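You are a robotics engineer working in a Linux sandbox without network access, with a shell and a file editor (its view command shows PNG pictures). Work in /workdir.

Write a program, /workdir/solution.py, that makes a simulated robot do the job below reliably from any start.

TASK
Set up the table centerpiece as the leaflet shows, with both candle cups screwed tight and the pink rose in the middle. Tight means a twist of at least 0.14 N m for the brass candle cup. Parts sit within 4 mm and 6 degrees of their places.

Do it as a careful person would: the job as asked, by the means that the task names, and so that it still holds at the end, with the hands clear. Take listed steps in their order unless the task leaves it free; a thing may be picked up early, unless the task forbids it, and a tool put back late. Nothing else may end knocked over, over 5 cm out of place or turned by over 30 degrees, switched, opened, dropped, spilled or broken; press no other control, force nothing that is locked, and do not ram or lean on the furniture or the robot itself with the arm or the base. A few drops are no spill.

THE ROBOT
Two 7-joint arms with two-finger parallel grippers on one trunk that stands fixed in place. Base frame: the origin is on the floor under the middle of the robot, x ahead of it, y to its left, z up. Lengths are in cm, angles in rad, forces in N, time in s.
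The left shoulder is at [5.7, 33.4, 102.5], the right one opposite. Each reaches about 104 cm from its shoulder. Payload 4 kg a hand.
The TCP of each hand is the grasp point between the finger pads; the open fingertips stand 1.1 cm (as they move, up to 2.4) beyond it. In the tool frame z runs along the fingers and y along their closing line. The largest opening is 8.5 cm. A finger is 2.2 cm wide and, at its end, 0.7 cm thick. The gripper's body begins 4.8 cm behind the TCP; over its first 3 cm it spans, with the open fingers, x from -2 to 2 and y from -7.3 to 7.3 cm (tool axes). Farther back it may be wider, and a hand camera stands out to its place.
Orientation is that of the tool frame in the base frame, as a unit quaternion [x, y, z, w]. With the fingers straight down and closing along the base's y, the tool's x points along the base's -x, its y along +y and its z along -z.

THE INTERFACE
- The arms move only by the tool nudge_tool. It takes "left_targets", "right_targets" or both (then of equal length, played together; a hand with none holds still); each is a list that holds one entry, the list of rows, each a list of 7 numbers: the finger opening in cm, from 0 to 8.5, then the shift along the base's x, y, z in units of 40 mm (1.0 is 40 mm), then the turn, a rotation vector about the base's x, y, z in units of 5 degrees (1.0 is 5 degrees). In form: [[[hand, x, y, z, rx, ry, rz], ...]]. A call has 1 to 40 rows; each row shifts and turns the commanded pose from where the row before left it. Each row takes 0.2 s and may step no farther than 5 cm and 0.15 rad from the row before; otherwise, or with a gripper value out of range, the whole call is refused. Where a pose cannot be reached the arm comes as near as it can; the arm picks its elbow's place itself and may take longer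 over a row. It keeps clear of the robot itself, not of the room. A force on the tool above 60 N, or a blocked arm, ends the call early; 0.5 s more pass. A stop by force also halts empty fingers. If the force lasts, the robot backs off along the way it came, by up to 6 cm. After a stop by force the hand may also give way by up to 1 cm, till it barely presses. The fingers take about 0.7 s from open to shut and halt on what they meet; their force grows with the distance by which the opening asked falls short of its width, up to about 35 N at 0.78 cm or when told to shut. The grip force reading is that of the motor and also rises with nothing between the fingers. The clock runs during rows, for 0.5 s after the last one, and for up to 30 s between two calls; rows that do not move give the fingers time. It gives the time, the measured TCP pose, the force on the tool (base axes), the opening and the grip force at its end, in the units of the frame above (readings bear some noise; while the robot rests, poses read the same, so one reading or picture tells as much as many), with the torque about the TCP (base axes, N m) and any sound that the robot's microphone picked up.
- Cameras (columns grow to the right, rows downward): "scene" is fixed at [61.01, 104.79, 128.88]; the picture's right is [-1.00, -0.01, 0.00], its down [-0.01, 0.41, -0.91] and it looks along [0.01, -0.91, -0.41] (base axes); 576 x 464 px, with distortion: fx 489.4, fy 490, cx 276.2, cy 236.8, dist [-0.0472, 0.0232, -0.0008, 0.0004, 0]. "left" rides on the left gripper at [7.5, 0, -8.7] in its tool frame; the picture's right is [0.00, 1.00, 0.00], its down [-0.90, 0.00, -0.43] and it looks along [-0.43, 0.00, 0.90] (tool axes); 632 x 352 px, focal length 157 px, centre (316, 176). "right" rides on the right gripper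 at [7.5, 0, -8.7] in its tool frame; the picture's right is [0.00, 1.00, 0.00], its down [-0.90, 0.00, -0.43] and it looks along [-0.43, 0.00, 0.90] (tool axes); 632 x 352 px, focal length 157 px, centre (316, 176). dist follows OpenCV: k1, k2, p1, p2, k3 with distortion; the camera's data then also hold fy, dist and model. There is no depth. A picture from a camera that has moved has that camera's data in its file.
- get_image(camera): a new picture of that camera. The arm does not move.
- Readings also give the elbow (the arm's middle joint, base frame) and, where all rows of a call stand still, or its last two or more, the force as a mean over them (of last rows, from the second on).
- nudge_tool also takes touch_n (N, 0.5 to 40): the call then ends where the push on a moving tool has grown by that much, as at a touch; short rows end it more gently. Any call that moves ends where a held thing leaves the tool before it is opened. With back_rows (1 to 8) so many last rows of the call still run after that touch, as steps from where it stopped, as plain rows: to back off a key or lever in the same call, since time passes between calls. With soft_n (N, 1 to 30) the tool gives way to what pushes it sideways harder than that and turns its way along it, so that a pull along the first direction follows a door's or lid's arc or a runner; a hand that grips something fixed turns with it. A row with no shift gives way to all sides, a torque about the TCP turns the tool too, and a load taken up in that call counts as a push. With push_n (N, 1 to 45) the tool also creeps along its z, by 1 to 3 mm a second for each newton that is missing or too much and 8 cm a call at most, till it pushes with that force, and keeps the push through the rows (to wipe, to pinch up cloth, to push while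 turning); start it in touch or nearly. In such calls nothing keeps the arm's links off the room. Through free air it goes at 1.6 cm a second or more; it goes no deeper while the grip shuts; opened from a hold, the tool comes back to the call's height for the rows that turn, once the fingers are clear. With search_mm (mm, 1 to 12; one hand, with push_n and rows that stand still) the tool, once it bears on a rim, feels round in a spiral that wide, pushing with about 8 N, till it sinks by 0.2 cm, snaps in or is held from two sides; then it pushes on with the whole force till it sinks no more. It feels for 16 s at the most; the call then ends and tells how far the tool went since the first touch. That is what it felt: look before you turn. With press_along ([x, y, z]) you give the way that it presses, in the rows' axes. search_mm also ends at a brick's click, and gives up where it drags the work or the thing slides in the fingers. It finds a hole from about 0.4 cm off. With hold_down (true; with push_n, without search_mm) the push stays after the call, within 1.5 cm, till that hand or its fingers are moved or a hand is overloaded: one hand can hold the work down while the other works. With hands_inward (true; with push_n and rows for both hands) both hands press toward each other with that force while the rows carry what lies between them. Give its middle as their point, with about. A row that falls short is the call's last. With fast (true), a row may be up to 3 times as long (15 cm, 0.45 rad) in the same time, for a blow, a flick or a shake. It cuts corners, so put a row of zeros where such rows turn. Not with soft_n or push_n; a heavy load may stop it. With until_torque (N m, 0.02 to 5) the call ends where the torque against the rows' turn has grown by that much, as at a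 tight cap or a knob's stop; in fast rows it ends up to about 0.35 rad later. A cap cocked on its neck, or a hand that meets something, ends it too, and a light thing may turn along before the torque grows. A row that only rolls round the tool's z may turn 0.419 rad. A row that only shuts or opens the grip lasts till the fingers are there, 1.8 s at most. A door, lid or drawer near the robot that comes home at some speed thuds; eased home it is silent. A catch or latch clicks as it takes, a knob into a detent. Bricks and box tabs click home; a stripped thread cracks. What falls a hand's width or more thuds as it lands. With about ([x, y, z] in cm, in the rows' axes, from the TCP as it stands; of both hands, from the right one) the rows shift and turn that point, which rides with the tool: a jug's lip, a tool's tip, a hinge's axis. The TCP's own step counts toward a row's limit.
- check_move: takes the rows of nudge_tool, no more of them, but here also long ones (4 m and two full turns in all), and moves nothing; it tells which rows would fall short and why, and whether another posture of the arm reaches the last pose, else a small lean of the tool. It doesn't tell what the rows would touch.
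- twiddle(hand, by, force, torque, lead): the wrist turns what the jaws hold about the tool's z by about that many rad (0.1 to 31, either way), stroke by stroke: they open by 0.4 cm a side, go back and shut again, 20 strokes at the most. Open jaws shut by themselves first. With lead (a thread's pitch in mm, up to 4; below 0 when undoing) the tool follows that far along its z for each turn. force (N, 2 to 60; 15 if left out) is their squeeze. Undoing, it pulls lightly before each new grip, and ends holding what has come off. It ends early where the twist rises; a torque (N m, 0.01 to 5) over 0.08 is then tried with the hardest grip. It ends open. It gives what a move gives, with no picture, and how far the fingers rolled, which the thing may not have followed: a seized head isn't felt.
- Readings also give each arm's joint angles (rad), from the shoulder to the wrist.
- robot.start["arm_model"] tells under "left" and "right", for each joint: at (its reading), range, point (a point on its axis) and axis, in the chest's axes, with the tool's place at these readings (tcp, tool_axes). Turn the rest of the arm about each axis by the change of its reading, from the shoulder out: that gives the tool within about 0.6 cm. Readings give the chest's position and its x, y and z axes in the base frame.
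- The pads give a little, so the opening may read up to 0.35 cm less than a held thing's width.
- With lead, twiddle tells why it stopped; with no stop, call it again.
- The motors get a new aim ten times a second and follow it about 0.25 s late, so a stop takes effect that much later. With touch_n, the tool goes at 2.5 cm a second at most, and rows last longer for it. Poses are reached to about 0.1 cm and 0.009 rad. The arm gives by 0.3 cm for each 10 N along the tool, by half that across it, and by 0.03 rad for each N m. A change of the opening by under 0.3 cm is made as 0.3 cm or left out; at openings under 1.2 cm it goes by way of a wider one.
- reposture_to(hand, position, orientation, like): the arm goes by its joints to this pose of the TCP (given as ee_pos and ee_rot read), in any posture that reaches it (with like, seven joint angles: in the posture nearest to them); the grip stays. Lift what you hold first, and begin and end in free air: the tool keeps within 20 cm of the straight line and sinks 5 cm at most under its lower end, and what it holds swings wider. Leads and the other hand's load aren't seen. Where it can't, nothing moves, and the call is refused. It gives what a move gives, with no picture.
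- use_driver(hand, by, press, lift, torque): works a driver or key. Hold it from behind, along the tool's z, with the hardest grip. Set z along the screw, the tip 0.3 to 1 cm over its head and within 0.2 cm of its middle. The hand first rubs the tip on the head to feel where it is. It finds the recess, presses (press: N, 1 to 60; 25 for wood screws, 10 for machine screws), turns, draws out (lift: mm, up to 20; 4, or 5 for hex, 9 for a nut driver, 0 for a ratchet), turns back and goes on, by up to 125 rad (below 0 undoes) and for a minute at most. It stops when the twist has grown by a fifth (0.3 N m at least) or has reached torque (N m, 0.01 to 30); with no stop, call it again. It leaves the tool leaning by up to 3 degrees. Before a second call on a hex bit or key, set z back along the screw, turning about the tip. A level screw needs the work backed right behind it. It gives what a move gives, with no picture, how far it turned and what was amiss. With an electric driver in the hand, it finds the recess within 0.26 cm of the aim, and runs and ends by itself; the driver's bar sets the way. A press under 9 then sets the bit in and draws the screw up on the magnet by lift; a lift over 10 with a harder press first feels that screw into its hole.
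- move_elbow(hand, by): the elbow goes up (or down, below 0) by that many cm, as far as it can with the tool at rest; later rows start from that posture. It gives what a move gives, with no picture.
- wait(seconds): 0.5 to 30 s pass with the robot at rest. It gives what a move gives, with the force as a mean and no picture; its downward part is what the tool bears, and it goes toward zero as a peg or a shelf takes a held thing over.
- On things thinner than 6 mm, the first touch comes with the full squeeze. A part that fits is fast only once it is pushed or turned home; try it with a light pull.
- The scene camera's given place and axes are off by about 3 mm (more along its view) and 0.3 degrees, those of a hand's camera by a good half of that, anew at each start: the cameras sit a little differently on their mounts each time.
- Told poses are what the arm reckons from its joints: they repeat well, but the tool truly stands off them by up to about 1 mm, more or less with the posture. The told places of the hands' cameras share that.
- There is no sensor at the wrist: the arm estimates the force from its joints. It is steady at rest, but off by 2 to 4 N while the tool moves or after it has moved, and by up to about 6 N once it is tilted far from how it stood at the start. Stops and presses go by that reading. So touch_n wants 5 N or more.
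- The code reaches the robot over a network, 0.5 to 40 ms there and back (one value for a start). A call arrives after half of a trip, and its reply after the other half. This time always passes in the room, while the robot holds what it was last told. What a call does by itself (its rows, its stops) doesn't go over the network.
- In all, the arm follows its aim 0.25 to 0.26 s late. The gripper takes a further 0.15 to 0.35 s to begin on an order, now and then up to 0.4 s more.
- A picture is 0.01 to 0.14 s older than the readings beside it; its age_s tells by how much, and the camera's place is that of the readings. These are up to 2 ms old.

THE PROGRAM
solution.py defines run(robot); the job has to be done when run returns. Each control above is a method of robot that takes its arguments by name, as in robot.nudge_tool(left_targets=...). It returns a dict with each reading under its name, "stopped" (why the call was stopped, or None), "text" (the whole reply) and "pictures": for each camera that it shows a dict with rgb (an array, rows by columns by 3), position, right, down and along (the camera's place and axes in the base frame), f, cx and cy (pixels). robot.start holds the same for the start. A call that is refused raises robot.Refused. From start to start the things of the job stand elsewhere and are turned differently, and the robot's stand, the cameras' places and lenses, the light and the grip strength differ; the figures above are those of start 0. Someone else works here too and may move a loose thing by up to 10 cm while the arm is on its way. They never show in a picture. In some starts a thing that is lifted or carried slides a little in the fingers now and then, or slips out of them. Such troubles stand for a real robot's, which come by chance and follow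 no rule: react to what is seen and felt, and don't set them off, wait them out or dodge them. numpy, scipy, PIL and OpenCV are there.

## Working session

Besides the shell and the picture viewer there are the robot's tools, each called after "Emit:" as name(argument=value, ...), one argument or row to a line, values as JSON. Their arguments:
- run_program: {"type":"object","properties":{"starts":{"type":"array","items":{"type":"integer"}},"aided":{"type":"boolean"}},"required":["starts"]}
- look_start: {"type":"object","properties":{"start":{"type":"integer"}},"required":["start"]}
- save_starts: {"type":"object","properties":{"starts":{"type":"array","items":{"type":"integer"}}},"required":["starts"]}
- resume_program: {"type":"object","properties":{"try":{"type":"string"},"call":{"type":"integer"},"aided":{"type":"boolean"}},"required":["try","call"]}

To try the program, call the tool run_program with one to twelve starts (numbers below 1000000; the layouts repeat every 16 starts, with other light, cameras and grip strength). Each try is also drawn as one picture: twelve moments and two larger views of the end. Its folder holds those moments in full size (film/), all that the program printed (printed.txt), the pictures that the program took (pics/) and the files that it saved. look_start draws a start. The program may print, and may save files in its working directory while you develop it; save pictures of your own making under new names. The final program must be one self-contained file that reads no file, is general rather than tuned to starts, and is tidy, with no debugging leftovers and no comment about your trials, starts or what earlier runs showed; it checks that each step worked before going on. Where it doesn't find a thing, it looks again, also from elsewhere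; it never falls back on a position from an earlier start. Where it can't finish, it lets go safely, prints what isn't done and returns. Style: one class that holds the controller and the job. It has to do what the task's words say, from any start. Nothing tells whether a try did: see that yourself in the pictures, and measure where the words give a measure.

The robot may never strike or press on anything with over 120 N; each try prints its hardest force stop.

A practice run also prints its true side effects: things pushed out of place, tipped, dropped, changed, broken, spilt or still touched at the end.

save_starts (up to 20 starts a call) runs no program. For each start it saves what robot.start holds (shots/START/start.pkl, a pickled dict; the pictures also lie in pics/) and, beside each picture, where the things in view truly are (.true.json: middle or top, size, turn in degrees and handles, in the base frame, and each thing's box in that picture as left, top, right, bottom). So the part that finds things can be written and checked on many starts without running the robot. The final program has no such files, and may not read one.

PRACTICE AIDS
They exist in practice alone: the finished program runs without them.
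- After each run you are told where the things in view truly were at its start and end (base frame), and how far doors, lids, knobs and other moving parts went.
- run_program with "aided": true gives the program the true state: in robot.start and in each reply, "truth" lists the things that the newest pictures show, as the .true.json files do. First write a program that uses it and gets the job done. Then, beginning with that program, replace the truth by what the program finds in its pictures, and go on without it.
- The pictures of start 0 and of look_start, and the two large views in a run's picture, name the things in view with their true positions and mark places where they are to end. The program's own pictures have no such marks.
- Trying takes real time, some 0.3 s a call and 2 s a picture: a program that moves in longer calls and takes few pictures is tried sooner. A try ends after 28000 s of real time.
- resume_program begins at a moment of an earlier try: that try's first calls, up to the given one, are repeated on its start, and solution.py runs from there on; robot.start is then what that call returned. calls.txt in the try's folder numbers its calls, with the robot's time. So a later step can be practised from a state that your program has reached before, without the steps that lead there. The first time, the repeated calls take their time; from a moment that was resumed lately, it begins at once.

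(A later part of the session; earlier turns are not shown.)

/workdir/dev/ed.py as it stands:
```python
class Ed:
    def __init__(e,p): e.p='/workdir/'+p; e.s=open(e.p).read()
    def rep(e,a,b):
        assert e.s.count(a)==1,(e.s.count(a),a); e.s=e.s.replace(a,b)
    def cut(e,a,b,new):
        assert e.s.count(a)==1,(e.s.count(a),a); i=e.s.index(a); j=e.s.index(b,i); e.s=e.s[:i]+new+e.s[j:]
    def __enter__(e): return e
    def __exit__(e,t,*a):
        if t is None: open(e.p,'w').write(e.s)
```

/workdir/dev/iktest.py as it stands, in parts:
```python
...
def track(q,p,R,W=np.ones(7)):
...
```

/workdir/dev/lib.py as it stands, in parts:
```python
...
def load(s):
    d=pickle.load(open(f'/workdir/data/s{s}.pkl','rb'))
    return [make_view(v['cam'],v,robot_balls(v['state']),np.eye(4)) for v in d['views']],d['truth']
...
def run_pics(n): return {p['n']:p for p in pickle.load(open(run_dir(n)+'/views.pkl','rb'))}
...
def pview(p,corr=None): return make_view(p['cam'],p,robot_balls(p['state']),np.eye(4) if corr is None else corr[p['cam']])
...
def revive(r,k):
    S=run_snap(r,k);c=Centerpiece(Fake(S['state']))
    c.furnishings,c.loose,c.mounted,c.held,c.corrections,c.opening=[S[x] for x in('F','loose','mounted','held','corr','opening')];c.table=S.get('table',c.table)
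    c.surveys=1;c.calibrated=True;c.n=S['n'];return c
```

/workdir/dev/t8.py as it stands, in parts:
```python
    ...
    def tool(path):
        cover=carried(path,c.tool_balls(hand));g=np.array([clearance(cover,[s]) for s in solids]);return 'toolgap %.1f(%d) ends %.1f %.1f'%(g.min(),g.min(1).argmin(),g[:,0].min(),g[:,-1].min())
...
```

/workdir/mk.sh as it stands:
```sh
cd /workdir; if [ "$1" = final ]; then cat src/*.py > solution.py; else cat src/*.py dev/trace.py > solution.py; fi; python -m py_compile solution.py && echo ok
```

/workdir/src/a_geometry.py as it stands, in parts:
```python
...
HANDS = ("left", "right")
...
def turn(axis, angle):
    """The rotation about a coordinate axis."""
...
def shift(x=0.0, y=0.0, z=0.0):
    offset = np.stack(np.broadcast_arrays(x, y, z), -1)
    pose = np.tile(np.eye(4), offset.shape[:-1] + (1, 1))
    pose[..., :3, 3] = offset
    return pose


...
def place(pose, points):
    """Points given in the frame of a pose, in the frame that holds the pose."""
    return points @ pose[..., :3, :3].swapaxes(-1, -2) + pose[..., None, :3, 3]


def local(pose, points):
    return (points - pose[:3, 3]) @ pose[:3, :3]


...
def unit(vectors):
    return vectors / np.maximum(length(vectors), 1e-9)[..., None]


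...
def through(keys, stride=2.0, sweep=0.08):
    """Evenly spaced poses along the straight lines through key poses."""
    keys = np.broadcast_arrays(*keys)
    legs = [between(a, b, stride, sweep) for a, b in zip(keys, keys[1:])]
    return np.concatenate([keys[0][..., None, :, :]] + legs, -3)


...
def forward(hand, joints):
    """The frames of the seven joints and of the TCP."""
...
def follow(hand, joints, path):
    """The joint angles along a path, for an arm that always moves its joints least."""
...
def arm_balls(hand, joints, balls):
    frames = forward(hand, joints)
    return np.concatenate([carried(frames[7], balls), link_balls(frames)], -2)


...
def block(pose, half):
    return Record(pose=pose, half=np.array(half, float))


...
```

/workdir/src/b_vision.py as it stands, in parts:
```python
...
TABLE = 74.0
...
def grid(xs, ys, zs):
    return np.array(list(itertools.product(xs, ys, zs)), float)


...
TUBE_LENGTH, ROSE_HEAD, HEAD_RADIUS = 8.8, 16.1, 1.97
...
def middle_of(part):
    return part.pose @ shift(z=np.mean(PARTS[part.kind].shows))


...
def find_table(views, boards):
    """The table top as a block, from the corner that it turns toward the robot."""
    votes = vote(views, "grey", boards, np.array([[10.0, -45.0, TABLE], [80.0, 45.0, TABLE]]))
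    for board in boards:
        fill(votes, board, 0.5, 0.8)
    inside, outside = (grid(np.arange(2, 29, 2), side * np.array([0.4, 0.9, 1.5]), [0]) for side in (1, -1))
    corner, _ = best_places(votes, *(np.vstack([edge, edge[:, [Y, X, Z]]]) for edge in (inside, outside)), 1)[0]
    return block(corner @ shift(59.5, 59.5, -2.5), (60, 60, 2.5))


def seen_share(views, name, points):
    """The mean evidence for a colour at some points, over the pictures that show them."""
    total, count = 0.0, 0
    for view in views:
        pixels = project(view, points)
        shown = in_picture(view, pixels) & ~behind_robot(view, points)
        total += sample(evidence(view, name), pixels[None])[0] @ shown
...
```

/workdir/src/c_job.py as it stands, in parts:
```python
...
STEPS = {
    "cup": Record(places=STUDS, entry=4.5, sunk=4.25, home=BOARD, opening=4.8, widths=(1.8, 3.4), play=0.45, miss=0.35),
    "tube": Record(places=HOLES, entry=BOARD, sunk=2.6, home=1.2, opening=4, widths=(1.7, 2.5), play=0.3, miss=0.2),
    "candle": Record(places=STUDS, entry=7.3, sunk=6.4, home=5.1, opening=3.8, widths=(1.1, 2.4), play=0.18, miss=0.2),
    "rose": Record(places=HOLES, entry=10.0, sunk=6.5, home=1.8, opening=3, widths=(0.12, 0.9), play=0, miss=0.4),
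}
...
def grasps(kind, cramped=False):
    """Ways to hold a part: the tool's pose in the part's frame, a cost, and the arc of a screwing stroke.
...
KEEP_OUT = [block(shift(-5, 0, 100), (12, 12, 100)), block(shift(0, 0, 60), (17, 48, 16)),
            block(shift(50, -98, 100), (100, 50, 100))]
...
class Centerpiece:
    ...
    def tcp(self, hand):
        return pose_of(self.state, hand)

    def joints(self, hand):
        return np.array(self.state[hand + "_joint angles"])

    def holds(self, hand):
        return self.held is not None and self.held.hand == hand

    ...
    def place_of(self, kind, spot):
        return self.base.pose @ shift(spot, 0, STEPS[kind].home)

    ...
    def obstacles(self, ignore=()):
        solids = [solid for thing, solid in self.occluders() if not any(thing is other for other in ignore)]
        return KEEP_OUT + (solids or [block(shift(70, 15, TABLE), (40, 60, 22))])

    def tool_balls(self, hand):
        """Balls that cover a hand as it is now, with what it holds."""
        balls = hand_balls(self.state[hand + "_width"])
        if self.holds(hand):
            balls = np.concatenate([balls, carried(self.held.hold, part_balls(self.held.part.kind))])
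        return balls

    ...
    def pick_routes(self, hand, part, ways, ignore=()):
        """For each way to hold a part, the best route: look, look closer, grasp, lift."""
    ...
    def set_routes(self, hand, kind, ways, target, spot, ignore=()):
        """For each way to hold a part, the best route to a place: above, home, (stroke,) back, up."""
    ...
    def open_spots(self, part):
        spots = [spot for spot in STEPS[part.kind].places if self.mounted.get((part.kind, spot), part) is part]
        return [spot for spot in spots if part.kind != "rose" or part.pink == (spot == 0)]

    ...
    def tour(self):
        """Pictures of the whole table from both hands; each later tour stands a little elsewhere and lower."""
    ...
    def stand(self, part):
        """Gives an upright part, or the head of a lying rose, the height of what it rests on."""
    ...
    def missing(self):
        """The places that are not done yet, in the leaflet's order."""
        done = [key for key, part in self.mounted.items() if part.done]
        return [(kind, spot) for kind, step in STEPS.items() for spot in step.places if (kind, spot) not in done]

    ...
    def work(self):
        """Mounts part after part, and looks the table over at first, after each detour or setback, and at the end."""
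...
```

View /workdir/v/a.png

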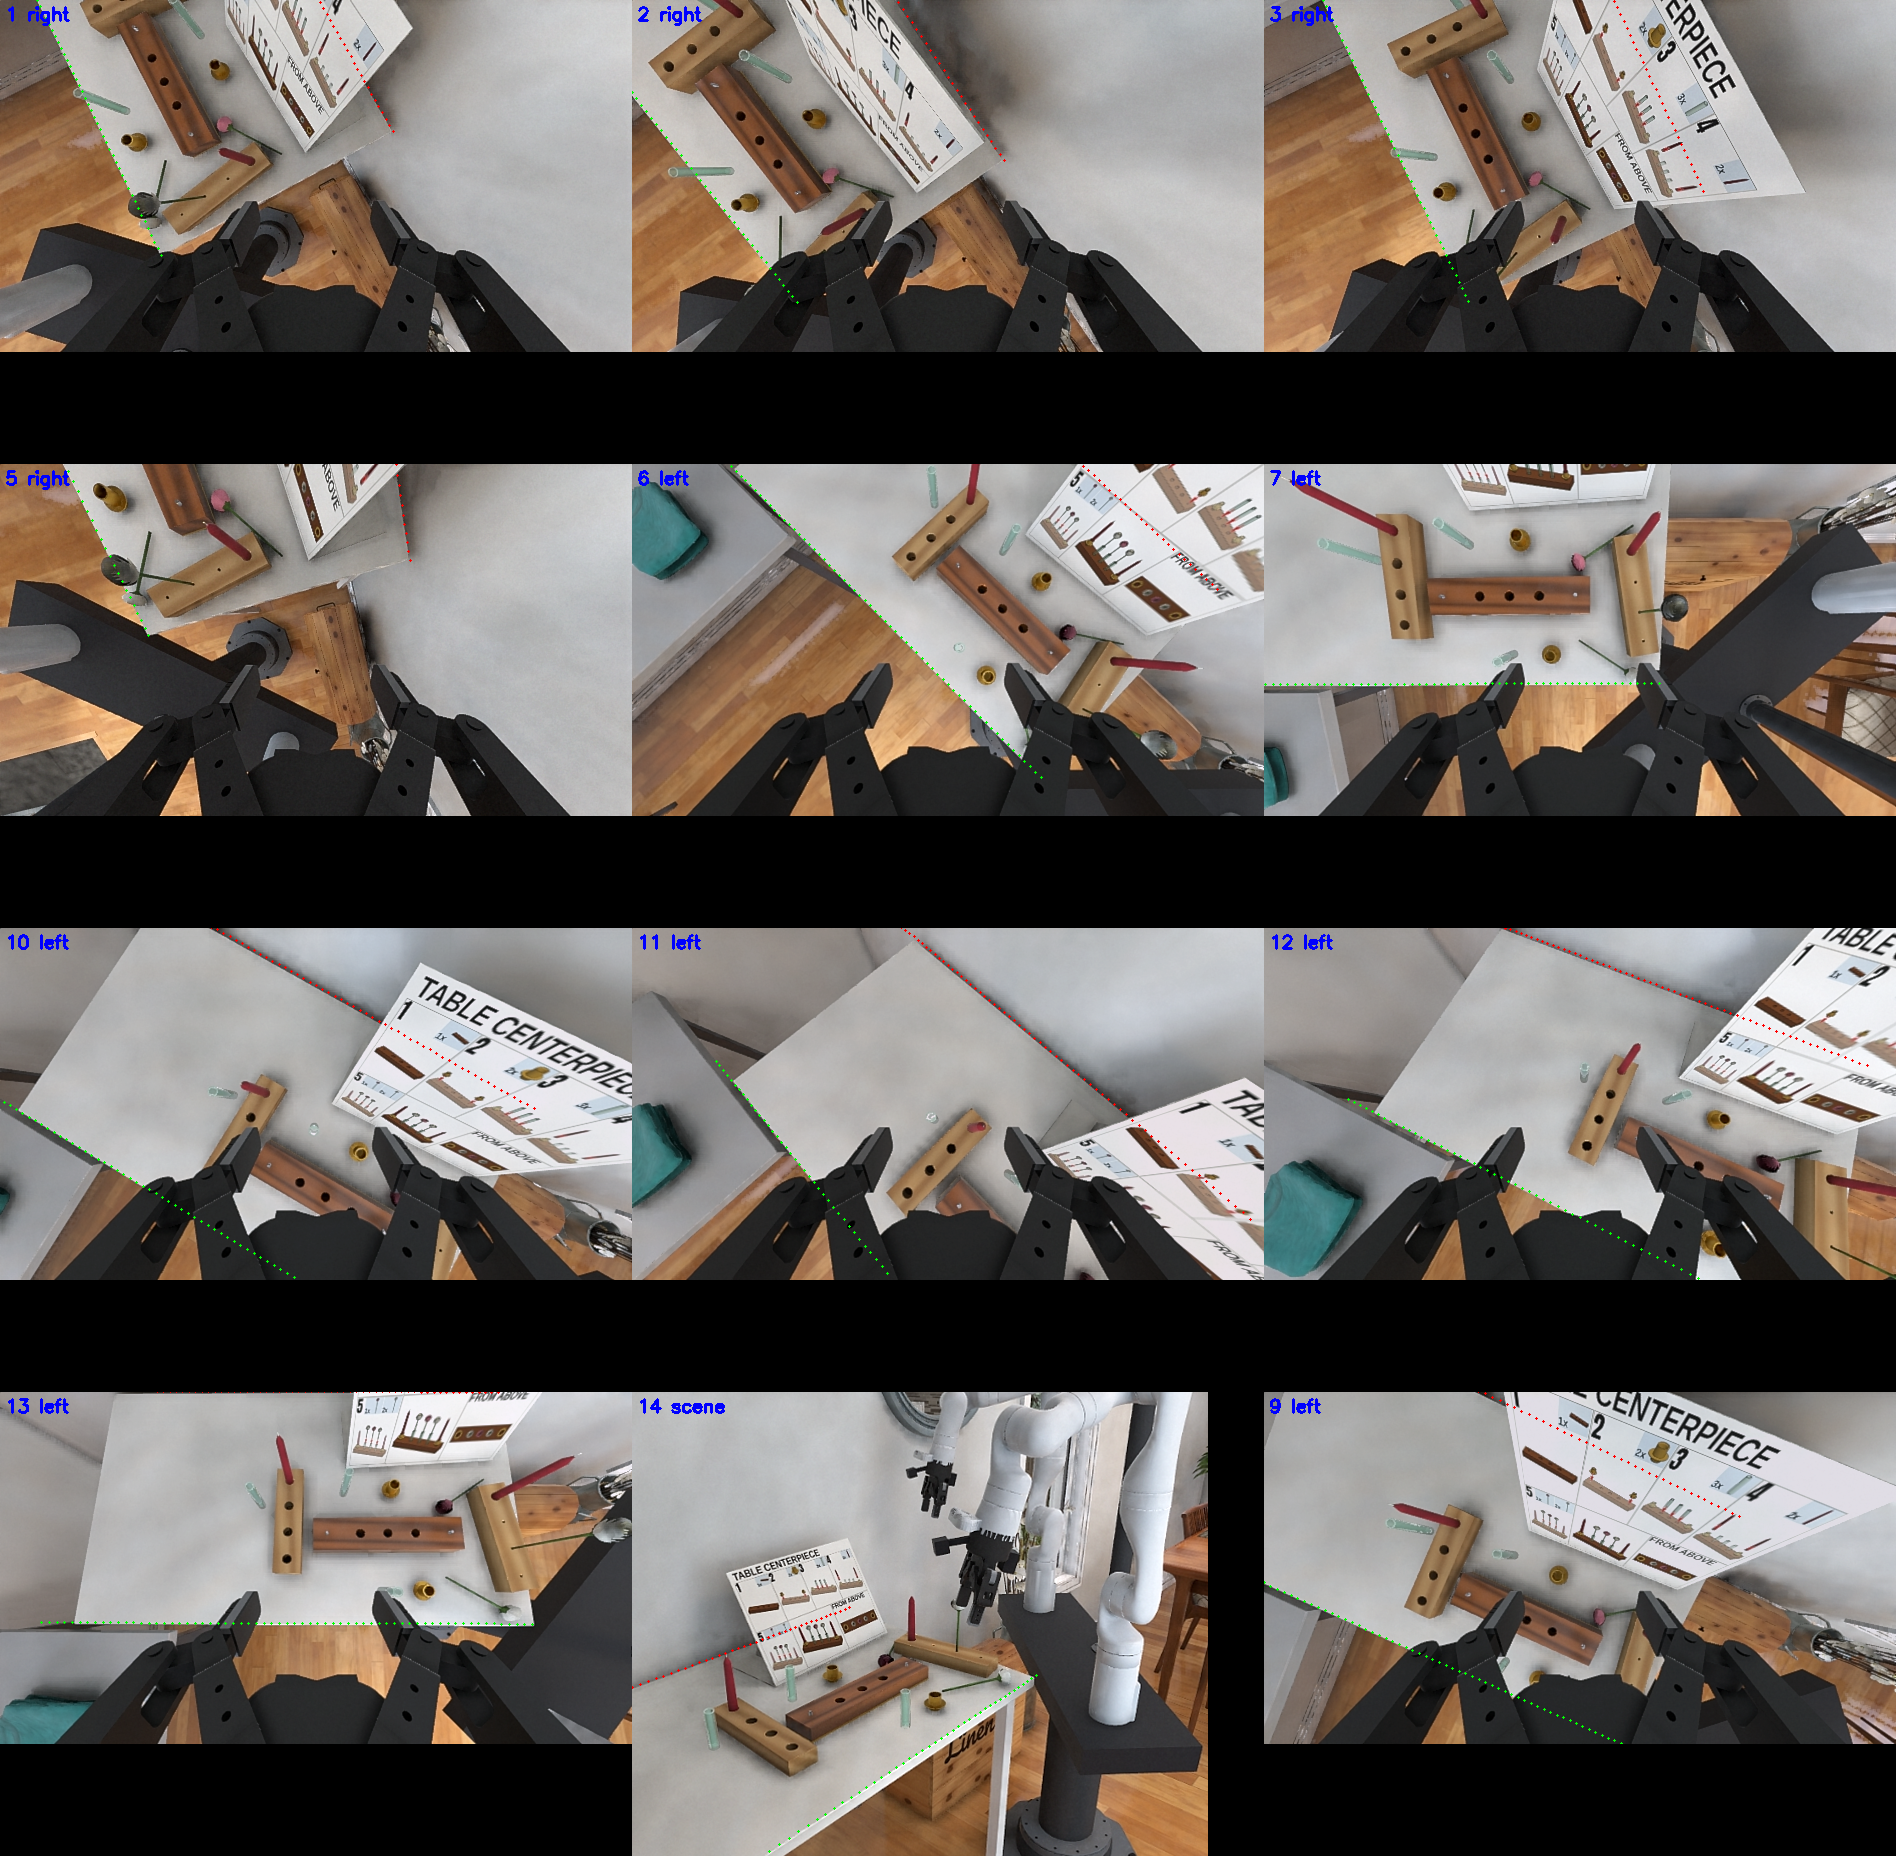

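```bash
cd /workdir; sed -n 56,75p runs/070_start314/log.txt | cut -c1-260; cd dev; cat > towel.py <<'E'
from lib import *
lay=pickle.load(open('/tmp/lay.pkl','rb'))
for L in (5,2,7,8,0):
    r=lay[L][-1];c=revive(*r);P=run_pics(r[0]);A=np.zeros((3,3));b=np.zeros(3);k=0
    for n in sorted(P)[:13]:
        v=pview(P[n]);rgb=P[n]['rgb'].astype(float);m=(rgb[...,1]>rgb[...,0]*1.7)&(rgb[...,2]>rgb[...,0]*1.6)&(rgb[...,1]>50)
        m=ndimage.binary_opening(m,iterations=3)
        if m.sum()>800 and m[:,0].sum()<45:
            y,x=np.argwhere(m).mean(0);d=unit(v.pose[:3,:3]@np.array([(x-316)/P[n]['f'],(y-176)/P[n]['f'],1]));M=np.eye(3)-np.outer(d,d);A+=M;b+=M@v.pose[:3,3];k+=1
    if k>1: p=np.linalg.solve(A,b);print(L,k,p,local(c.table.pose,p))
E
python towel.py
```

```text
  66.3 #51  < choose left cup@[40.04 12.96 75.88] t0.0 ERR[-0.06  0.06  0.08] 0.0 sup0.83 -> 15.5 h2.9 t15 c2.7 arc120 cpu3.9
  66.3 #51  > pick 
  82.7 #52   . l 2  [ 41.98  50.1  107.03] w4.84 F [1.7 1.2 0.5] T [-0.21  0.28  0.04]  
  87.3 #53   . l 20  [41.57 11.85 91.04] w4.84 F [0.1 0.6 0.1] T [-0.14  0.13 -0.02]  
  87.3 #53   > sight 
  87.3 #54    pic 15 left
  87.3 #55    pic 16 scene
  87.3 #55   < sight cup@[40.06 12.94 75.88] t0.0 ERR[-0.04  0.04  0.08] 0.0 sup0.86 cpu0.1
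  88.8 #56   . l 4  [41.64 11.86 83.97] w4.84 F [-0.1 -0.6  1.8] T [-0.1   0.12 -0.08]  
  88.8 #56   > sight 
  88.8 #57    pic 17 left
  88.8 #58    pic 18 scene
  88.8 #58   < sight cup@[40.01 12.98 75.88] t0.0 ERR[-0.09  0.08  0.08] 0.0 sup0.86 cpu0.1
  89.8 #59   . l 2  [41.26 12.   82.64] w4.84 F [0.4 1.2 0.6] T [-0.31  0.11  0.08]  
  92.3 #60   . l 10 {'touch_n': 9} [40.35 12.69 78.23] w4.84 F [1.6 0.9 1.3] T [-0.33  0.27  0.06]  
  93.7 #61   . l 2  [40.35 12.7  78.21] w2.96 F [1.2 0.7 1.2] T [-0.3   0.26  0.05]  
  95.4 #62   . l 6  [40.36 12.73 82.29] w2.96 F [-1.  -0.1 -3.5] T [ 0.   -0.02 -0.03]  
  96.7 #63   . l 4  [40.36 12.69 87.28] w2.96 F [-0.6  0.5 -2.9] T [-0.04  0.08 -0.02]  
  96.7 #63  > route_for_held 
  96.7 #63  < route_for_held 15.5 c1.4 arc120 cpu0.2
5 3 [ 86.1  124.24  69.77] [-89.66  66.25  -1.73]
2 2 [ 89.02 115.2   75.25] [-86.14  56.98   3.75]
7 2 [80.62 93.02 88.77] [-71.45  40.3   17.27]
8 6 [ 87.   101.04  73.94] [-87.46  60.39   2.44]
0 4 [ 92.9  112.06  75.71] [-86.13  57.5    4.21]
```

```bash
cd /workdir; PYTHONPATH=dev python - <<'E'
from ed import Ed
with Ed('src/b_vision.py') as e:
    e.rep('''    return block(corner @ shift(59.5, 59.5, -2.5), (60, 60, 2.5))
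''','''    return block(corner @ shift(59.5, 59.5, -2.5), (60, 60, 2.5))


def wall_behind(leaflet, table):
    """The wall as a block; it runs along the table's edge and may begin right behind the leaflet's stand."""
    facing = max(table.pose @ turn(Z, np.arange(4) * np.pi / 2), key=lambda pose: pose[:3, X] @ leaflet.pose[:3, Y])
    facing[:3, 3] = leaflet.pose[:3, 3]
    return block(facing @ shift(x=12 + 50), (50, 200, 200))
''')
with Ed('src/c_job.py') as e:
    e.rep('''        return KEEP_OUT + (solids or [block(shift(70, 15, TABLE), (40, 60, 22))])
''','''        if not solids:
            return KEEP_OUT + [block(shift(70, 15, TABLE), (40, 60, 22))]
        return KEEP_OUT + solids + [wall_behind(self.furnishings[3], self.table)]
''')
E
cd dev; cat > mc5.py <<'E'
# whole chain with the arms' motions, kinematically: mc5.py seed count wall(0/1)
from lib import *
import lib
seed,N,WALL=map(int,sys.argv[1:4]);lay=pickle.load(open('/tmp/lay.pkl','rb'))
class K(Centerpiece):
    def obstacles(s,ignore=()):
        o=super().obstacles(ignore);return o if WALL else o[:-1]
    def put(s,hand,track):
        for q in track[::2]:
            b=arm_balls(hand,q,s.tool_balls(hand));s.near=min(s.near,10.5-(local(s.table.pose,b[:,:3])[:,0]+b[:,3]).max())
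        q=track[-1];T=forward(hand,q)[7];s.state[hand+'_joint angles']=q;s.state[hand+'_ee_pos']=T[:3,3];s.state[hand+'_ee_rot']=Rotation.from_matrix(T[:3,:3]).as_quat()
        if s.holds(hand): s.held.part.pose=T@s.held.hold
    def move(s,hand,keys,stride=3,sweep=.11,**g): s.put(hand,follow(hand,s.joints(hand),through([s.tcp(hand)]+list(keys),2.5,.11)));return False
    def swing(s,hand,a,b): s.swings+=1;s.put(hand,np.linspace(a,b,21))
    def grip(s,hand,o): s.opening[hand]=o;s.state[hand+'_width']=o or np.mean(STEPS[s.kind].widths)
    def pick(s,plan): s.kind=plan.part.kind;super().pick(plan)
    def call(s,*a,**k): pass
    def view(s,c): pass
    def sight(s,*a): pass
    def sits(s,k,spot,v): s.mounted[k,spot].pose=s.place_of(k,spot);return True
    def insert(s,r,cams): s.blind+=len(cams)<3;s.move(r.hand,[r.keys[1]])
    def screw(s,h,cup,arc): cup.done=True
    def survey(s):
        s.tour()
        for p in s.loose+s.furnishings: p.pose=shift(*s.rng.normal(0,.1,2))@p.pose
        return True
import io,contextlib
for i in range(N):
    rng=np.random.default_rng([seed,i]);L=(i+seed*5)%16;c=revive(*lay[L][-1]);c.__class__=K;c.mounted={};c.rng=rng;c.near=99;c.swings=c.blind=0;t0=time.time();c.random=np.random.default_rng([seed,i,1])
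    for h in HANDS: c.put(h,c.joints(h)[None])
    out=io.StringIO()
    with contextlib.redirect_stdout(out): c.work()
    print(seed,i,'L%d'%L,'FAIL' if c.missing() else 'ok','wall gap %.1f'%c.near,'swings',c.swings,'blind',c.blind,'surveys',c.surveys,[l[9:45] for l in out.getvalue().split('\n') if l.startswith('Setb')],'%.0fs'%(time.time()-t0),flush=True)
E
export OMP_NUM_THREADS=1 OPENBLAS_NUM_THREADS=1; (timeout 1500 python mc5.py 0 16 0 > /tmp/w0.txt 2>&1 &) ; timeout 560 python mc5.py 0 16 1 > /tmp/w1.txt 2>&1; cat /tmp/w0.txt; echo; cat /tmp/w1.txt
```

```text
0 0 L0 ok wall gap 10.3 swings 7 blind 0 surveys 3 [] 40s
0 1 L1 ok wall gap 14.0 swings 11 blind 0 surveys 4 [] 58s
0 2 L2 ok wall gap 1.4 swings 15 blind 0 surveys 4 [] 50s
0 3 L3 ok wall gap 11.6 swings 11 blind 0 surveys 3 [] 50s
0 4 L4 ok wall gap 8.0 swings 9 blind 0 surveys 3 [] 46s
0 5 L5 ok wall gap -5.8 swings 14 blind 0 surveys 3 [] 51s
0 6 L6 ok wall gap 8.9 swings 10 blind 0 surveys 3 [] 46s
0 7 L7 ok wall gap 8.0 swings 10 blind 0 surveys 3 [] 51s
0 8 L8 ok wall gap 11.6 swings 9 blind 0 surveys 3 [] 52s
0 9 L9 ok wall gap 10.3 swings 9 blind 0 surveys 4 [] 56s
0 10 L10 ok wall gap 13.5 swings 12 blind 0 surveys 6 ['no rose can be brought to its place.', 'no rose can be brought to its place.', 'no rose can be brought to its place.'] 45s

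0 0 L0 ok wall gap 10.3 swings 7 blind 0 surveys 3 [] 43s
0 1 L1 ok wall gap 14.0 swings 11 blind 0 surveys 4 [] 63s
0 2 L2 ok wall gap 12.6 swings 18 blind 0 surveys 4 [] 54s
0 3 L3 ok wall gap 11.6 swings 11 blind 0 surveys 3 [] 54s
0 4 L4 ok wall gap 12.4 swings 9 blind 0 surveys 3 [] 50s
0 5 L5 ok wall gap 8.0 swings 17 blind 0 surveys 3 [] 55s
0 6 L6 ok wall gap 8.9 swings 8 blind 0 surveys 3 [] 49s
0 7 L7 ok wall gap 13.0 swings 10 blind 0 surveys 3 [] 54s
0 8 L8 ok wall gap 11.6 swings 9 blind 0 surveys 3 [] 56s
0 9 L9 ok wall gap 11.0 swings 9 blind 0 surveys 4 [] 58s
```

```bash
cd /workdir/dev; pkill -f mc5.py; export OMP_NUM_THREADS=1 OPENBLAS_NUM_THREADS=1; (timeout 1700 python mc5.py 2 24 1 > /tmp/w2.txt 2>&1 &) ; timeout 1700 python mc5.py 3 24 1 > /tmp/w3.txt 2>&1; sleep 30; cat /tmp/w2.txt; echo; cat /tmp/w3.txt
```

```text
Still running in the background as job /tmp/bash_jobs.1000/e4347481805b (pid 16040).
```

```bash
cat /tmp/w2.txt; echo; cat /tmp/w3.txt
```

```text
2 0 L10 ok wall gap 13.3 swings 13 blind 0 surveys 4 ['no rose can be brought to its place.'] 44s
2 1 L11 ok wall gap 16.4 swings 8 blind 0 surveys 3 [] 49s
2 2 L12 ok wall gap 11.8 swings 10 blind 0 surveys 3 [] 45s
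2 3 L13 ok wall gap 10.1 swings 10 blind 0 surveys 3 [] 49s
2 4 L14 ok wall gap 12.1 swings 7 blind 0 surveys 3 [] 44s
2 5 L15 ok wall gap 17.4 swings 9 blind 0 surveys 3 [] 45s
2 6 L0 ok wall gap 10.1 swings 9 blind 0 surveys 3 [] 42s
2 7 L1 ok wall gap 12.3 swings 12 blind 0 surveys 3 [] 49s
2 8 L2 ok wall gap 10.2 swings 17 blind 0 surveys 4 [] 47s
2 9 L3 ok wall gap 11.5 swings 11 blind 0 surveys 3 [] 46s
2 10 L4 ok wall gap 12.3 swings 9 blind 0 surveys 3 [] 45s
2 11 L5 ok wall gap 8.0 swings 19 blind 0 surveys 3 [] 55s
2 12 L6 ok wall gap 8.9 swings 8 blind 0 surveys 3 [] 46s
2 13 L7 ok wall gap 13.3 swings 7 blind 0 surveys 3 [] 47s
2 14 L8 ok wall gap 11.8 swings 9 blind 0 surveys 3 [] 47s
2 15 L9 ok wall gap 10.9 swings 13 blind 0 surveys 4 [] 55s
2 16 L10 ok wall gap 13.4 swings 14 blind 0 surveys 6 ['no rose can be brought to its place.', 'no rose can be brought to its place.', 'no rose can be brought to its place.'] 45s
2 17 L11 ok wall gap 16.5 swings 8 blind 0 surveys 3 [] 51s
2 18 L12 ok wall gap 11.9 swings 10 blind 0 surveys 3 [] 51s
2 19 L13 ok wall gap 10.2 swings 10 blind 0 surveys 3 [] 52s
2 20 L14 ok wall gap 12.1 swings 7 blind 0 surveys 3 [] 39s
2 21 L15 ok wall gap 17.5 swings 8 blind 0 surveys 3 [] 47s
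2 22 L0 ok wall gap 10.4 swings 6 blind 0 surveys 3 [] 44s
2 23 L1 ok wall gap 12.4 swings 13 blind 0 surveys 3 [] 50s

3 0 L15 ok wall gap 17.4 swings 9 blind 0 surveys 3 [] 51s
3 1 L0 ok wall gap 10.1 swings 6 blind 0 surveys 3 [] 38s
3 2 L1 ok wall gap 12.3 swings 12 blind 0 surveys 3 [] 51s
3 3 L2 ok wall gap 8.5 swings 14 blind 0 surveys 4 [] 48s
3 4 L3 ok wall gap 11.5 swings 10 blind 0 surveys 3 [] 47s
3 5 L4 ok wall gap 8.0 swings 9 blind 0 surveys 3 [] 44s
3 6 L5 ok wall gap 8.0 swings 19 blind 0 surveys 3 [] 50s
3 7 L6 ok wall gap 9.0 swings 8 blind 0 surveys 3 [] 42s
3 8 L7 ok wall gap 13.3 swings 7 blind 0 surveys 3 [] 44s
3 9 L8 ok wall gap 11.6 swings 9 blind 0 surveys 3 [] 47s
3 10 L9 ok wall gap 10.9 swings 13 blind 0 surveys 4 [] 54s
3 11 L10 ok wall gap 13.5 swings 12 blind 0 surveys 6 ['no rose can be brought to its place.', 'no rose can be brought to its place.', 'no rose can be brought to its place.'] 45s
3 12 L11 ok wall gap 16.5 swings 8 blind 0 surveys 3 [] 54s
3 13 L12 ok wall gap 11.7 swings 10 blind 0 surveys 3 [] 47s
3 14 L13 ok wall gap 10.1 swings 10 blind 0 surveys 3 [] 49s
3 15 L14 ok wall gap 12.2 swings 7 blind 0 surveys 3 [] 45s
3 16 L15 ok wall gap 17.4 swings 9 blind 0 surveys 3 [] 47s
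3 17 L0 ok wall gap 10.2 swings 7 blind 0 surveys 3 [] 39s
3 18 L1 ok wall gap 12.3 swings 9 blind 0 surveys 4 [] 63s
3 19 L2 ok wall gap 8.6 swings 17 blind 0 surveys 4 [] 51s
3 20 L3 ok wall gap 11.5 swings 11 blind 0 surveys 3 [] 43s
3 21 L4 ok wall gap 8.0 swings 9 blind 0 surveys 3 [] 47s
3 22 L5 ok wall gap 8.0 swings 19 blind 0 surveys 3 [] 53s
3 23 L6 ok wall gap 8.8 swings 8 blind 0 surveys 3 [] 44s
```

```bash
cd /workdir/dev; cat > l10.py <<'E'
from lib import *
for r,k in (('070_start314',505),('070_start314',553),('067_start218',520)):
    c=revive(r,k);print(r,k,[(p.kind,middle_of(p)[:3,3].round(1),p.pose[:3,Z].round(2)) for p in c.loose],list(c.mounted)[-2:])
    p=min((p for p in c.loose if p.kind=='rose'),key=lambda p:p.pose[0,3],default=None)
    if p is None: continue
    print(' rose in table',local(c.table.pose,place(p.pose,grid([0],[0],(0,ROSE_HEAD)))),'world',place(p.pose,grid([0],[0],(0,ROSE_HEAD))))
    for streak in (0,3):
        c.streak=streak;ways=grasps('rose',c.cramped)
        D=lambda w:'h%.1f t%.0f r%d'%(place(w.tool,np.array([[0,0,1.5]]))[0,2],np.degrees(np.arccos(-w.tool[2,2])),w.tool[2,0]<0)
        for hand in HANDS:
            R=c.pick_routes(hand,p,ways);print('  ',streak,hand,'pick',[(D(ways[g]),round(float(x.cost),1)) for g,x in R.items()])
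            for spot in c.open_spots(p):
                if R: S=c.set_routes(hand,'rose',[ways[g] for g in R],c.place_of('rose',spot),spot,[p]);print('      set',spot,[(D(ways[list(R)[g]]),round(float(x.cost),1)) for g,x in S.items()])
E
python l10.py; sed -n 754,812p ../runs/070_start314/log.txt | grep -v ' pic ' | cut -c1-170
```

```text
070_start314 505 [('rose', array([27.9, -0.9, 74.6]), array([0.65, 0.74, 0.17]))] [('rose', 7.0), ('rose', 0.0)]
 rose in table [[-51.68 -66.11   1.74]
 [-52.76 -50.28   4.47]] world [[22.85 -6.7  73.24]
 [33.28  5.26 75.97]]
   0 left pick []
   0 right pick []
   3 left pick [('h3.2 t60 r1', 1.1), ('h3.1 t84 r1', 1.4), ('h9.6 t84 r1', 1.4), ('h3.1 t84 r0', 1.6), ('h3.2 t60 r0', 1.7), ('h2.8 t110 r1', 2.5), ('h9.6 t84 r0', 3.1), ('h2.8 t110 r0', 3.6), ('h10.4 t102 r1', 4.8), ('h10.5 t84 r1', 5.0), ('h10.5 t94 r1', 5.0), ('h10.5 t84 r0', 5.9), ('h10.4 t102 r0', 6.2), ('h12.0 t94 r0', 6.2), ('h12.1 t72 r0', 6.3), ('h10.5 t94 r0', 6.3), ('h12.1 t72 r1', 6.3), ('h12.0 t94 r1', 6.5), ('h12.8 t94 r1', 6.7), ('h11.9 t102 r1', 6.9), ('h12.0 t84 r0', 7.0), ('h12.8 t84 r0', 7.7), ('h12.0 t84 r1', 8.2), ('h12.8 t84 r1', 8.2), ('h12.7 t102 r1', 8.3), ('h12.7 t102 r0', 8.4), ('h12.8 t94 r0', 8.8), ('h11.9 t102 r0', 8.8)]
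      set -7.0 [('h12.1 t72 r0', 3.2), ('h12.0 t84 r0', 3.3), ('h12.8 t84 r1', 3.4), ('h3.1 t84 r0', 3.4), ('h3.1 t84 r1', 3.4), ('h10.5 t94 r1', 3.4), ('h12.8 t94 r0', 3.5), ('h9.6 t84 r0', 3.5), ('h12.8 t84 r0', 3.6), ('h10.5 t84 r1', 3.8), ('h10.5 t84 r0', 3.9), ('h12.1 t72 r1', 4.1), ('h12.8 t94 r1', 4.3), ('h3.2 t60 r0', 4.6), ('h10.5 t94 r0', 4.6), ('h12.0 t94 r1', 4.8), ('h12.0 t94 r0', 5.0), ('h12.0 t84 r1', 5.5), ('h3.2 t60 r1', 5.6), ('h9.6 t84 r1', 5.7)]
   3 right pick [('h3.1 t84 r0', 0.9), ('h3.2 t60 r0', 1.2), ('h3.1 t84 r1', 1.3), ('h3.2 t60 r1', 1.7), ('h9.6 t84 r1', 2.6), ('h2.8 t110 r0', 3.5), ('h9.6 t84 r0', 3.8), ('h10.5 t84 r0', 4.3), ('h2.8 t110 r1', 4.5), ('h12.1 t72 r0', 4.8), ('h12.0 t84 r0', 4.9), ('h12.0 t84 r1', 5.5), ('h12.1 t72 r1', 5.5), ('h12.8 t84 r0', 5.7), ('h12.8 t84 r1', 6.0), ('h10.5 t84 r1', 6.3), ('h12.8 t94 r0', 6.6), ('h10.5 t94 r0', 6.7), ('h12.0 t94 r0', 7.0), ('h12.0 t94 r1', 7.3), ('h12.8 t94 r1', 7.3), ('h12.7 t102 r0', 7.9), ('h10.5 t94 r1', 8.5), ('h11.9 t102 r0', 9.6), ('h10.4 t102 r0', 9.8), ('h11.9 t102 r1', 9.9), ('h10.4 t102 r1', 10.0), ('h12.7 t102 r1', 10.0)]
      set -7.0 [('h12.1 t72 r1', 2.2), ('h10.5 t84 r0', 2.5), ('h3.2 t60 r0', 2.8), ('h12.0 t94 r1', 3.0), ('h12.0 t84 r1', 3.3), ('h12.8 t94 r1', 3.3), ('h3.1 t84 r1', 3.4), ('h10.5 t84 r1', 3.5), ('h9.6 t84 r1', 3.5), ('h12.8 t84 r0', 3.6), ('h3.2 t60 r1', 3.6), ('h10.5 t94 r0', 3.6), ('h12.1 t72 r0', 3.8), ('h12.0 t84 r0', 3.9), ('h12.8 t94 r0', 3.9), ('h12.8 t84 r1', 3.9), ('h3.1 t84 r0', 3.9), ('h9.6 t84 r0', 4.3), ('h10.5 t94 r1', 4.5), ('h12.0 t94 r0', 4.5)]
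070_start314 553 [('rose', array([28.3, -0.4, 74.6]), array([0.65, 0.75, 0.16]))] [('rose', 7.0), ('rose', 0.0)]
 rose in table [[-51.76 -65.39   1.92]
 [-52.9  -49.54   4.47]] world [[23.31 -6.14 73.42]
 [33.71  5.88 75.97]]
   0 left pick [('h8.5 t84 r1', 1.0), ('h8.5 t84 r0', 1.2)]
      set -7.0 [('h8.5 t84 r0', 2.8), ('h8.5 t84 r1', 3.0)]
   0 right pick [('h8.5 t84 r0', 0.9), ('h8.5 t84 r1', 1.9)]
      set -7.0 [('h8.5 t84 r0', 2.4), ('h8.5 t84 r1', 2.5)]
   3 left pick [('h3.1 t84 r1', 1.0), ('h3.2 t60 r1', 1.2), ('h3.1 t84 r0', 1.3), ('h3.2 t60 r0', 1.9), ('h2.8 t110 r1', 3.1), ('h2.8 t110 r0', 3.6), ('h9.6 t84 r1', 3.7), ('h12.8 t84 r1', 4.5), ('h10.5 t94 r1', 5.1), ('h9.6 t84 r0', 5.3), ('h10.4 t102 r0', 5.4), ('h12.7 t102 r1', 5.7), ('h10.5 t94 r0', 6.3), ('h12.0 t84 r0', 6.3), ('h10.4 t102 r1', 6.3), ('h12.8 t84 r0', 6.3), ('h12.1 t72 r0', 6.6), ('h12.8 t84 r1', 6.6), ('h11.9 t102 r0', 6.7), ('h12.0 t94 r1', 6.8), ('h12.0 t84 r1', 6.9), ('h12.8 t84 r0', 7.0), ('h10.6 t72 r0', 7.1), ('h12.7 t102 r0', 7.7), ('h11.9 t102 r1', 7.9), ('h10.5 t84 r1', 7.9), ('h12.8 t94 r1', 8.0), ('h12.8 t94 r0', 8.0), ('h12.1 t72 r1', 8.1), ('h12.0 t94 r0', 8.7), ('h10.6 t72 r1', 9.1), ('h10.5 t84 r0', 9.2)]
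      set -7.0 [('h12.0 t94 r1', 2.9), ('h12.8 t94 r1', 2.9), ('h9.6 t84 r1', 3.4), ('h12.8 t94 r0', 3.5), ('h3.1 t84 r0', 3.5), ('h3.1 t84 r1', 3.5), ('h10.5 t94 r0', 3.5), ('h12.0 t84 r1', 3.5), ('h10.5 t84 r1', 3.6), ('h12.8 t84 r1', 3.6), ('h12.1 t72 r0', 3.7), ('h12.8 t84 r1', 3.7), ('h10.5 t84 r0', 3.8), ('h12.1 t72 r1', 4.0), ('h12.0 t94 r0', 4.2), ('h10.6 t72 r0', 4.2), ('h3.2 t60 r0', 4.6), ('h12.8 t84 r0', 4.6), ('h12.8 t84 r0', 4.8), ('h10.5 t94 r1', 4.9), ('h10.6 t72 r1', 4.9), ('h12.0 t84 r0', 5.0), ('h9.6 t84 r0', 5.1), ('h3.2 t60 r1', 5.4)]
   3 right pick [('h3.1 t84 r0', 0.9), ('h3.2 t60 r0', 2.0), ('h3.2 t60 r1', 2.1), ('h3.1 t84 r1', 2.8), ('h9.6 t84 r0', 3.3), ('h2.8 t110 r1', 3.9), ('h2.8 t110 r0', 4.0), ('h12.8 t84 r0', 4.0), ('h9.6 t84 r1', 4.3), ('h10.6 t72 r0', 4.6), ('h12.1 t72 r1', 4.7), ('h12.8 t94 r0', 4.8), ('h12.8 t84 r1', 4.9), ('h12.1 t72 r0', 4.9), ('h12.8 t84 r1', 5.2), ('h12.8 t84 r0', 5.3), ('h12.8 t94 r1', 6.1), ('h12.7 t102 r0', 6.3), ('h12.0 t94 r0', 6.5), ('h12.0 t84 r0', 6.5), ('h10.5 t84 r0', 6.6), ('h12.0 t84 r1', 6.8), ('h10.5 t84 r1', 6.8), ('h10.5 t94 r0', 7.1), ('h10.6 t72 r1', 7.2), ('h12.0 t94 r1', 7.8), ('h11.9 t102 r0', 7.9), ('h11.9 t102 r1', 8.1), ('h12.7 t102 r1', 8.2), ('h10.5 t94 r1', 8.3), ('h10.4 t102 r0', 9.3), ('h10.4 t102 r1', 9.5)]
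      set -7.0 [('h12.0 t84 r0', 1.7), ('h12.8 t84 r0', 1.9), ('h12.0 t84 r1', 2.2), ('h12.8 t84 r1', 2.2), ('h12.0 t94 r0', 2.6), ('h10.6 t72 r0', 2.6), ('h12.1 t72 r0', 2.7), ('h12.1 t72 r1', 2.8), ('h12.8 t94 r0', 2.9), ('h10.6 t72 r1', 3.0), ('h9.6 t84 r0', 3.1), ('h10.5 t84 r0', 3.2), ('h12.8 t84 r0', 3.2), ('h3.2 t60 r1', 3.3), ('h10.5 t84 r1', 3.3), ('h12.8 t84 r1', 3.4), ('h3.1 t84 r0', 3.8), ('h9.6 t84 r1', 4.0), ('h3.1 t84 r1', 4.0), ('h3.2 t60 r0', 4.1), ('h10.5 t94 r0', 4.1), ('h12.8 t94 r1', 5.1), ('h10.5 t94 r1', 5.2), ('h12.0 t94 r1', 5.4)]
067_start218 520 [('rose', array([61.1, -7.7, 75.1]), array([-0.19, -0.98,  0.11])), ('rose', array([47.6, -1.3, 83.8]), array([ 0.,  0., -1.]))] [('candle', -15.5), ('rose', 7.0)]
 rose in table [[-38.06 -44.78  20.08]
 [-38.04 -44.76   3.98]] world [[47.57 -1.25 91.58]
 [47.6  -1.25 75.48]]
   0 left pick [('h8.5 t94 r1', 1.1), ('h6.8 t94 r0', 1.1), ('h6.8 t94 r1', 1.2), ('h8.5 t94 r1', 1.2), ('h6.8 t94 r0', 1.3), ('h6.8 t94 r1', 1.3), ('h8.4 t102 r0', 1.3), ('h8.4 t102 r1', 1.3), ('h6.7 t102 r0', 1.3), ('h6.7 t102 r1', 1.4), ('h8.5 t102 r0', 1.4), ('h8.5 t102 r1', 1.4), ('h6.8 t102 r0', 1.5), ('h10.4 t102 r1', 1.6), ('h10.5 t94 r1', 1.7), ('h10.5 t102 r1', 2.1), ('h10.5 t94 r1', 2.2), ('h11.9 t102 r1', 2.9), ('h12.0 t102 r1', 3.6), ('h12.7 t102 r1', 4.9), ('h12.8 t102 r1', 6.8)]
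      set -7.0 [('h10.5 t94 r1', 1.5), ('h10.5 t94 r1', 1.6), ('h6.8 t94 r0', 1.9), ('h6.8 t94 r0', 2.0), ('h6.8 t94 r1', 2.0), ('h8.5 t94 r1', 2.0), ('h6.8 t94 r1', 2.0), ('h8.5 t94 r1', 2.1)]
   0 right pick [('h6.8 t102 r1', 1.9), ('h6.7 t102 r1', 2.0), ('h6.8 t94 r1', 4.5), ('h6.8 t94 r1', 4.7)]
      set -7.0 [('h6.8 t94 r1', 3.2), ('h6.8 t94 r1', 3.2)]
   3 left pick [('h6.8 t94 r0', 1.2), ('h3.1 t84 r0', 1.3), ('h10.5 t102 r1', 1.4), ('h3.1 t84 r1', 1.5), ('h8.5 t102 r1', 1.5), ('h2.8 t110 r0', 1.6), ('h9.3 t110 r1', 1.7), ('h6.8 t94 r1', 1.8), ('h2.8 t110 r1', 1.9), ('h6.8 t94 r1', 1.9), ('h8.5 t94 r1', 1.9), ('h8.4 t102 r1', 1.9), ('h4.8 t110 r1', 2.0), ('h6.8 t94 r0', 2.0), ('h6.8 t102 r0', 2.1), ('h6.7 t102 r1', 2.5), ('h10.4 t102 r1', 2.6), ('h6.7 t102 r0', 2.6), ('h8.5 t102 r0', 2.7), ('h9.3 t110 r0', 2.8), ('h8.4 t102 r0', 3.0), ('h5.1 t84 r1', 3.2), ('h8.5 t94 r1', 3.3), ('h11.9 t102 r1', 3.4), ('h10.5 t94 r1', 3.6), ('h12.0 t102 r1', 3.7), ('h5.1 t84 r0', 4.0), ('h10.5 t94 r1', 4.0), ('h12.7 t102 r1', 4.8), ('h12.8 t102 r1', 5.2)]
      set -7.0 [('h3.1 t84 r0', 2.2), ('h5.1 t84 r1', 2.6), ('h5.1 t84 r0', 2.7), ('h3.1 t84 r1', 3.0), ('h10.5 t94 r1', 3.0), ('h6.8 t94 r0', 3.0), ('h10.5 t94 r1', 3.0), ('h6.8 t94 r0', 3.1), ('h6.8 t94 r1', 3.4), ('h8.5 t94 r1', 4.1), ('h6.8 t94 r1', 4.2), ('h8.5 t94 r1', 4.2)]
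   3 right pick [('h6.8 t102 r1', 1.5), ('h4.8 t110 r0', 1.5), ('h2.8 t110 r0', 1.8), ('h2.8 t110 r1', 2.2), ('h9.3 t110 r1', 2.4), ('h8.4 t102 r1', 2.8), ('h4.8 t110 r1', 3.4), ('h3.1 t84 r1', 3.7), ('h8.5 t102 r1', 3.7), ('h6.7 t102 r1', 3.9), ('h6.8 t94 r1', 4.0), ('h6.8 t94 r1', 5.0), ('h5.1 t84 r1', 6.5)]
      set -7.0 [('h6.8 t94 r1', 3.2), ('h5.1 t84 r1', 3.7), ('h3.1 t84 r1', 4.6), ('h6.8 t94 r1', 5.7)]
 923.7 #553  < choose right rose@[28.99  0.43 74.81] t80.9 ERR[-0.51 -0.57  0.01] -0.1 sup0.63 -> -7.0 h8.6 t84 c8.8 arc0 cpu0.4
 923.7 #553  > pick 
 940.4 #554   . r 18  [28.51 -0.01 89.73] w2.99 F [-0.7  0.1  0.5] T [ 0.11 -0.12  0.21]  
 940.4 #554   > sight 
 940.4 #556   < sight rose@[29.01  0.38 74.81] t80.9 ERR[-0.49 -0.62  0.01] -0.1 sup0.68 cpu0.1
 942.1 #557   . r 4  [28.43 -0.16 82.64] w2.99 F [-0.8 -0.8  0.3] T [ 0.25 -0.03  0.15]  
 942.1 #557   > sight 
 942.1 #559   < sight rose@[29.07  0.47 74.81] t80.9 ERR[-0.43 -0.53  0.01] -0.1 sup0.69 cpu0.1
 943.1 #560   . r 2  [28.63  0.02 81.19] w2.99 F [-0.9  0.   0.2] T [-0.02 -0.28  0.1 ]  
 945.5 #561   . r 9 {'touch_n': 9} [28.79  0.3  76.71] w2.99 F [-1.5 -0.1 -0.4] T [ 0.07 -0.18  0.37]  
 946.8 #562   . r 2  [28.79  0.29 76.71] w0.41 F [-1.6  0.  -0.3] T [ 0.1  -0.12  0.34]  
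 948.5 #563   . r 6  [28.79  0.23 80.76] w0.41 F [-0.4 -1.3 -0.8] T [ 0.09 -0.08  0.1 ]  
 949.8 #564   . r 4  [28.84  0.24 85.67] w0.41 F [-0.6 -2.3 -1.5] T [ 0.13  0.15 -0.03]  
 949.8 #564  > route_for_held 
 949.8 #564  < route_for_held -7.0 c2.4 arc0 cpu0.0
 949.8 #564  > mount 
 951.2 #565   . r 2  [28.77  0.16 90.74] w0.41 F [ 0.5 -0.7  0.1] T [0.24 0.12 0.03]  
 953.5 #566   . r reposture_to  [35.66 20.6  96.63] w0.41 F [-0.8  0.  -0.1] T [ 0.05 -0.1   0.14]  
 955.8 #567   . r reposture_to  [ 47.09  28.48 107.77] w0.41 F [ 0.1  2.8 -1.4] T [0.14 0.03 0.02]  
 958.1 #568   . r reposture_to  [ 56.89  21.91 115.15] w0.41 F [-0.9  5.5 -1.4] T [ 0.3  -0.07 -0.61]  
 960.4 #569   . r reposture_to  [ 57.6    7.71 115.24] w0.41 F [ 0.   6.1 -2.3] T [ 0.13 -0.3  -0.84]  
 962.1 #570   . r 6  [57.66  7.73 99.33] w0.41 F [-0.8  6.7 -1.5] T [ 0.27 -0.37 -0.88]  
 962.1 #570   > watch 
 967.5 #571    . l 24  [61.62 27.46 93.42] w2.99 F [-0.4  1.1 -0.9] T [-0.07  0.22  0.15]  
 967.5 #571   < watch True cpu0.1
 967.5 #571   > gauge 
 967.5 #574   < gauge False rose@[59.65  7.22 99.44] t0.4 ERR[-0.05  0.02 -0.66] 0.4 sup0.62 h8.5 t84 | base@[64.32 12.26 76.24] t0.0 ERR[-0.08 -0.04  0.04] -0.1 sup0.77 
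 970.5 #575   . r 4 {'touch_n': 9} [57.5   7.68 95.59] w0.41 F [-0.9  5.3 -2.2] T [ 0.13 -0.29 -0.45]  
 971.7 #576   . r 3 {'touch_n': 9} [57.44  7.76 93.89] w0.41 F [-1.7  6.  -2.4] T [ 0.21 -0.35 -0.93]  
 971.7 #576   > gauge 
 971.7 #579   < gauge False rose@[59.37  7.26 93.99] t0.4 ERR[-0.03  0.06 -0.61] 0.4 sup0.53 h8.6 t84 | base@[64.32 12.26 76.24] t0.0 ERR[-0.08 -0.04  0.04] -0.1 sup0.68 
 976.1 #580   . r 2 {'touch_n': 9} [57.57  7.72 93.23] w0.41 F [-1.5  5.2 -1.7] T [ 0.17 -0.33 -0.45]  
 980.6 #581   . r 20 {'touch_n': 6} [57.48  7.73 87.6 ] w0.41 F [-1.1  5.8 -2.2] T [ 0.21 -0.32 -0.64]  
 980.6 #581   > tube_offset 
 980.6 #584   < tube_offset [0.12 0.14 0.  ] rose@[59.42  7.22 87.68] t0.5 ERR[ 0.02  0.02 -0.62] 0.5 sup0.50 | tube@[59.57  7.37 79.59] t0.0 ERR[-0.03  0.17 -0.01] 0.0 s
 982.5 #585   . r 5 {'touch_n': 6} [58.02  7.74 86.83] w0.41 F [-1.1  6.3 -2. ] T [ 0.08 -0.4  -0.74]  
 984.2 #586   . r 6 {'touch_n': 6} [58.08  7.84 86.33] w0.41 F [-1.9  4.8 -0.6] T [ 0.26 -0.18 -0.48]  
 984.2 #586   > let_go 
 985.5 #587    . r 2  [58.08  7.84 86.33] w2.99 F [-1.9  4.7 -0.5] T [ 0.26 -0.19 -0.48]  
 987.0 #588    . r 5  [52.32  9.23 87.22] w2.99 F [-1.2  5.5 -1.5] T [ 0.26 -0.39 -0.84]  
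 987.9 #589    . r 2  [52.32  9.3  92.12] w2.99 F [-0.4  4.5 -2.3] T [ 0.05 -0.23 -0.84]  
 987.9 #592   > sits 
 987.9 #592   < sits True rose@[60.11  7.2  84.62] t6.6 ERR[ 0.01 -0.    0.02] -0.4 sup0.75 RESET cpu0.4
```

```bash
cd /workdir; awk 'length>120' src/*.py; sh mk.sh final; cp solution.py dev/final_v4.py; diff dev/final_v3.py dev/final_v4.py
```

```text
ok
559a560,566
> def wall_behind(leaflet, table):
>     """The wall as a block; it runs along the table's edge and may begin right behind the leaflet's stand."""
>     facing = max(table.pose @ turn(Z, np.arange(4) * np.pi / 2), key=lambda pose: pose[:3, X] @ leaflet.pose[:3, Y])
>     facing[:3, 3] = leaflet.pose[:3, 3]
>     return block(facing @ shift(x=12 + 50), (50, 200, 200))
> 
> 
927c934,936
<         return KEEP_OUT + (solids or [block(shift(70, 15, TABLE), (40, 60, 22))])
---
>         if not solids:
>             return KEEP_OUT + [block(shift(70, 15, TABLE), (40, 60, 22))]
>         return KEEP_OUT + solids + [wall_behind(self.furnishings[3], self.table)]
```

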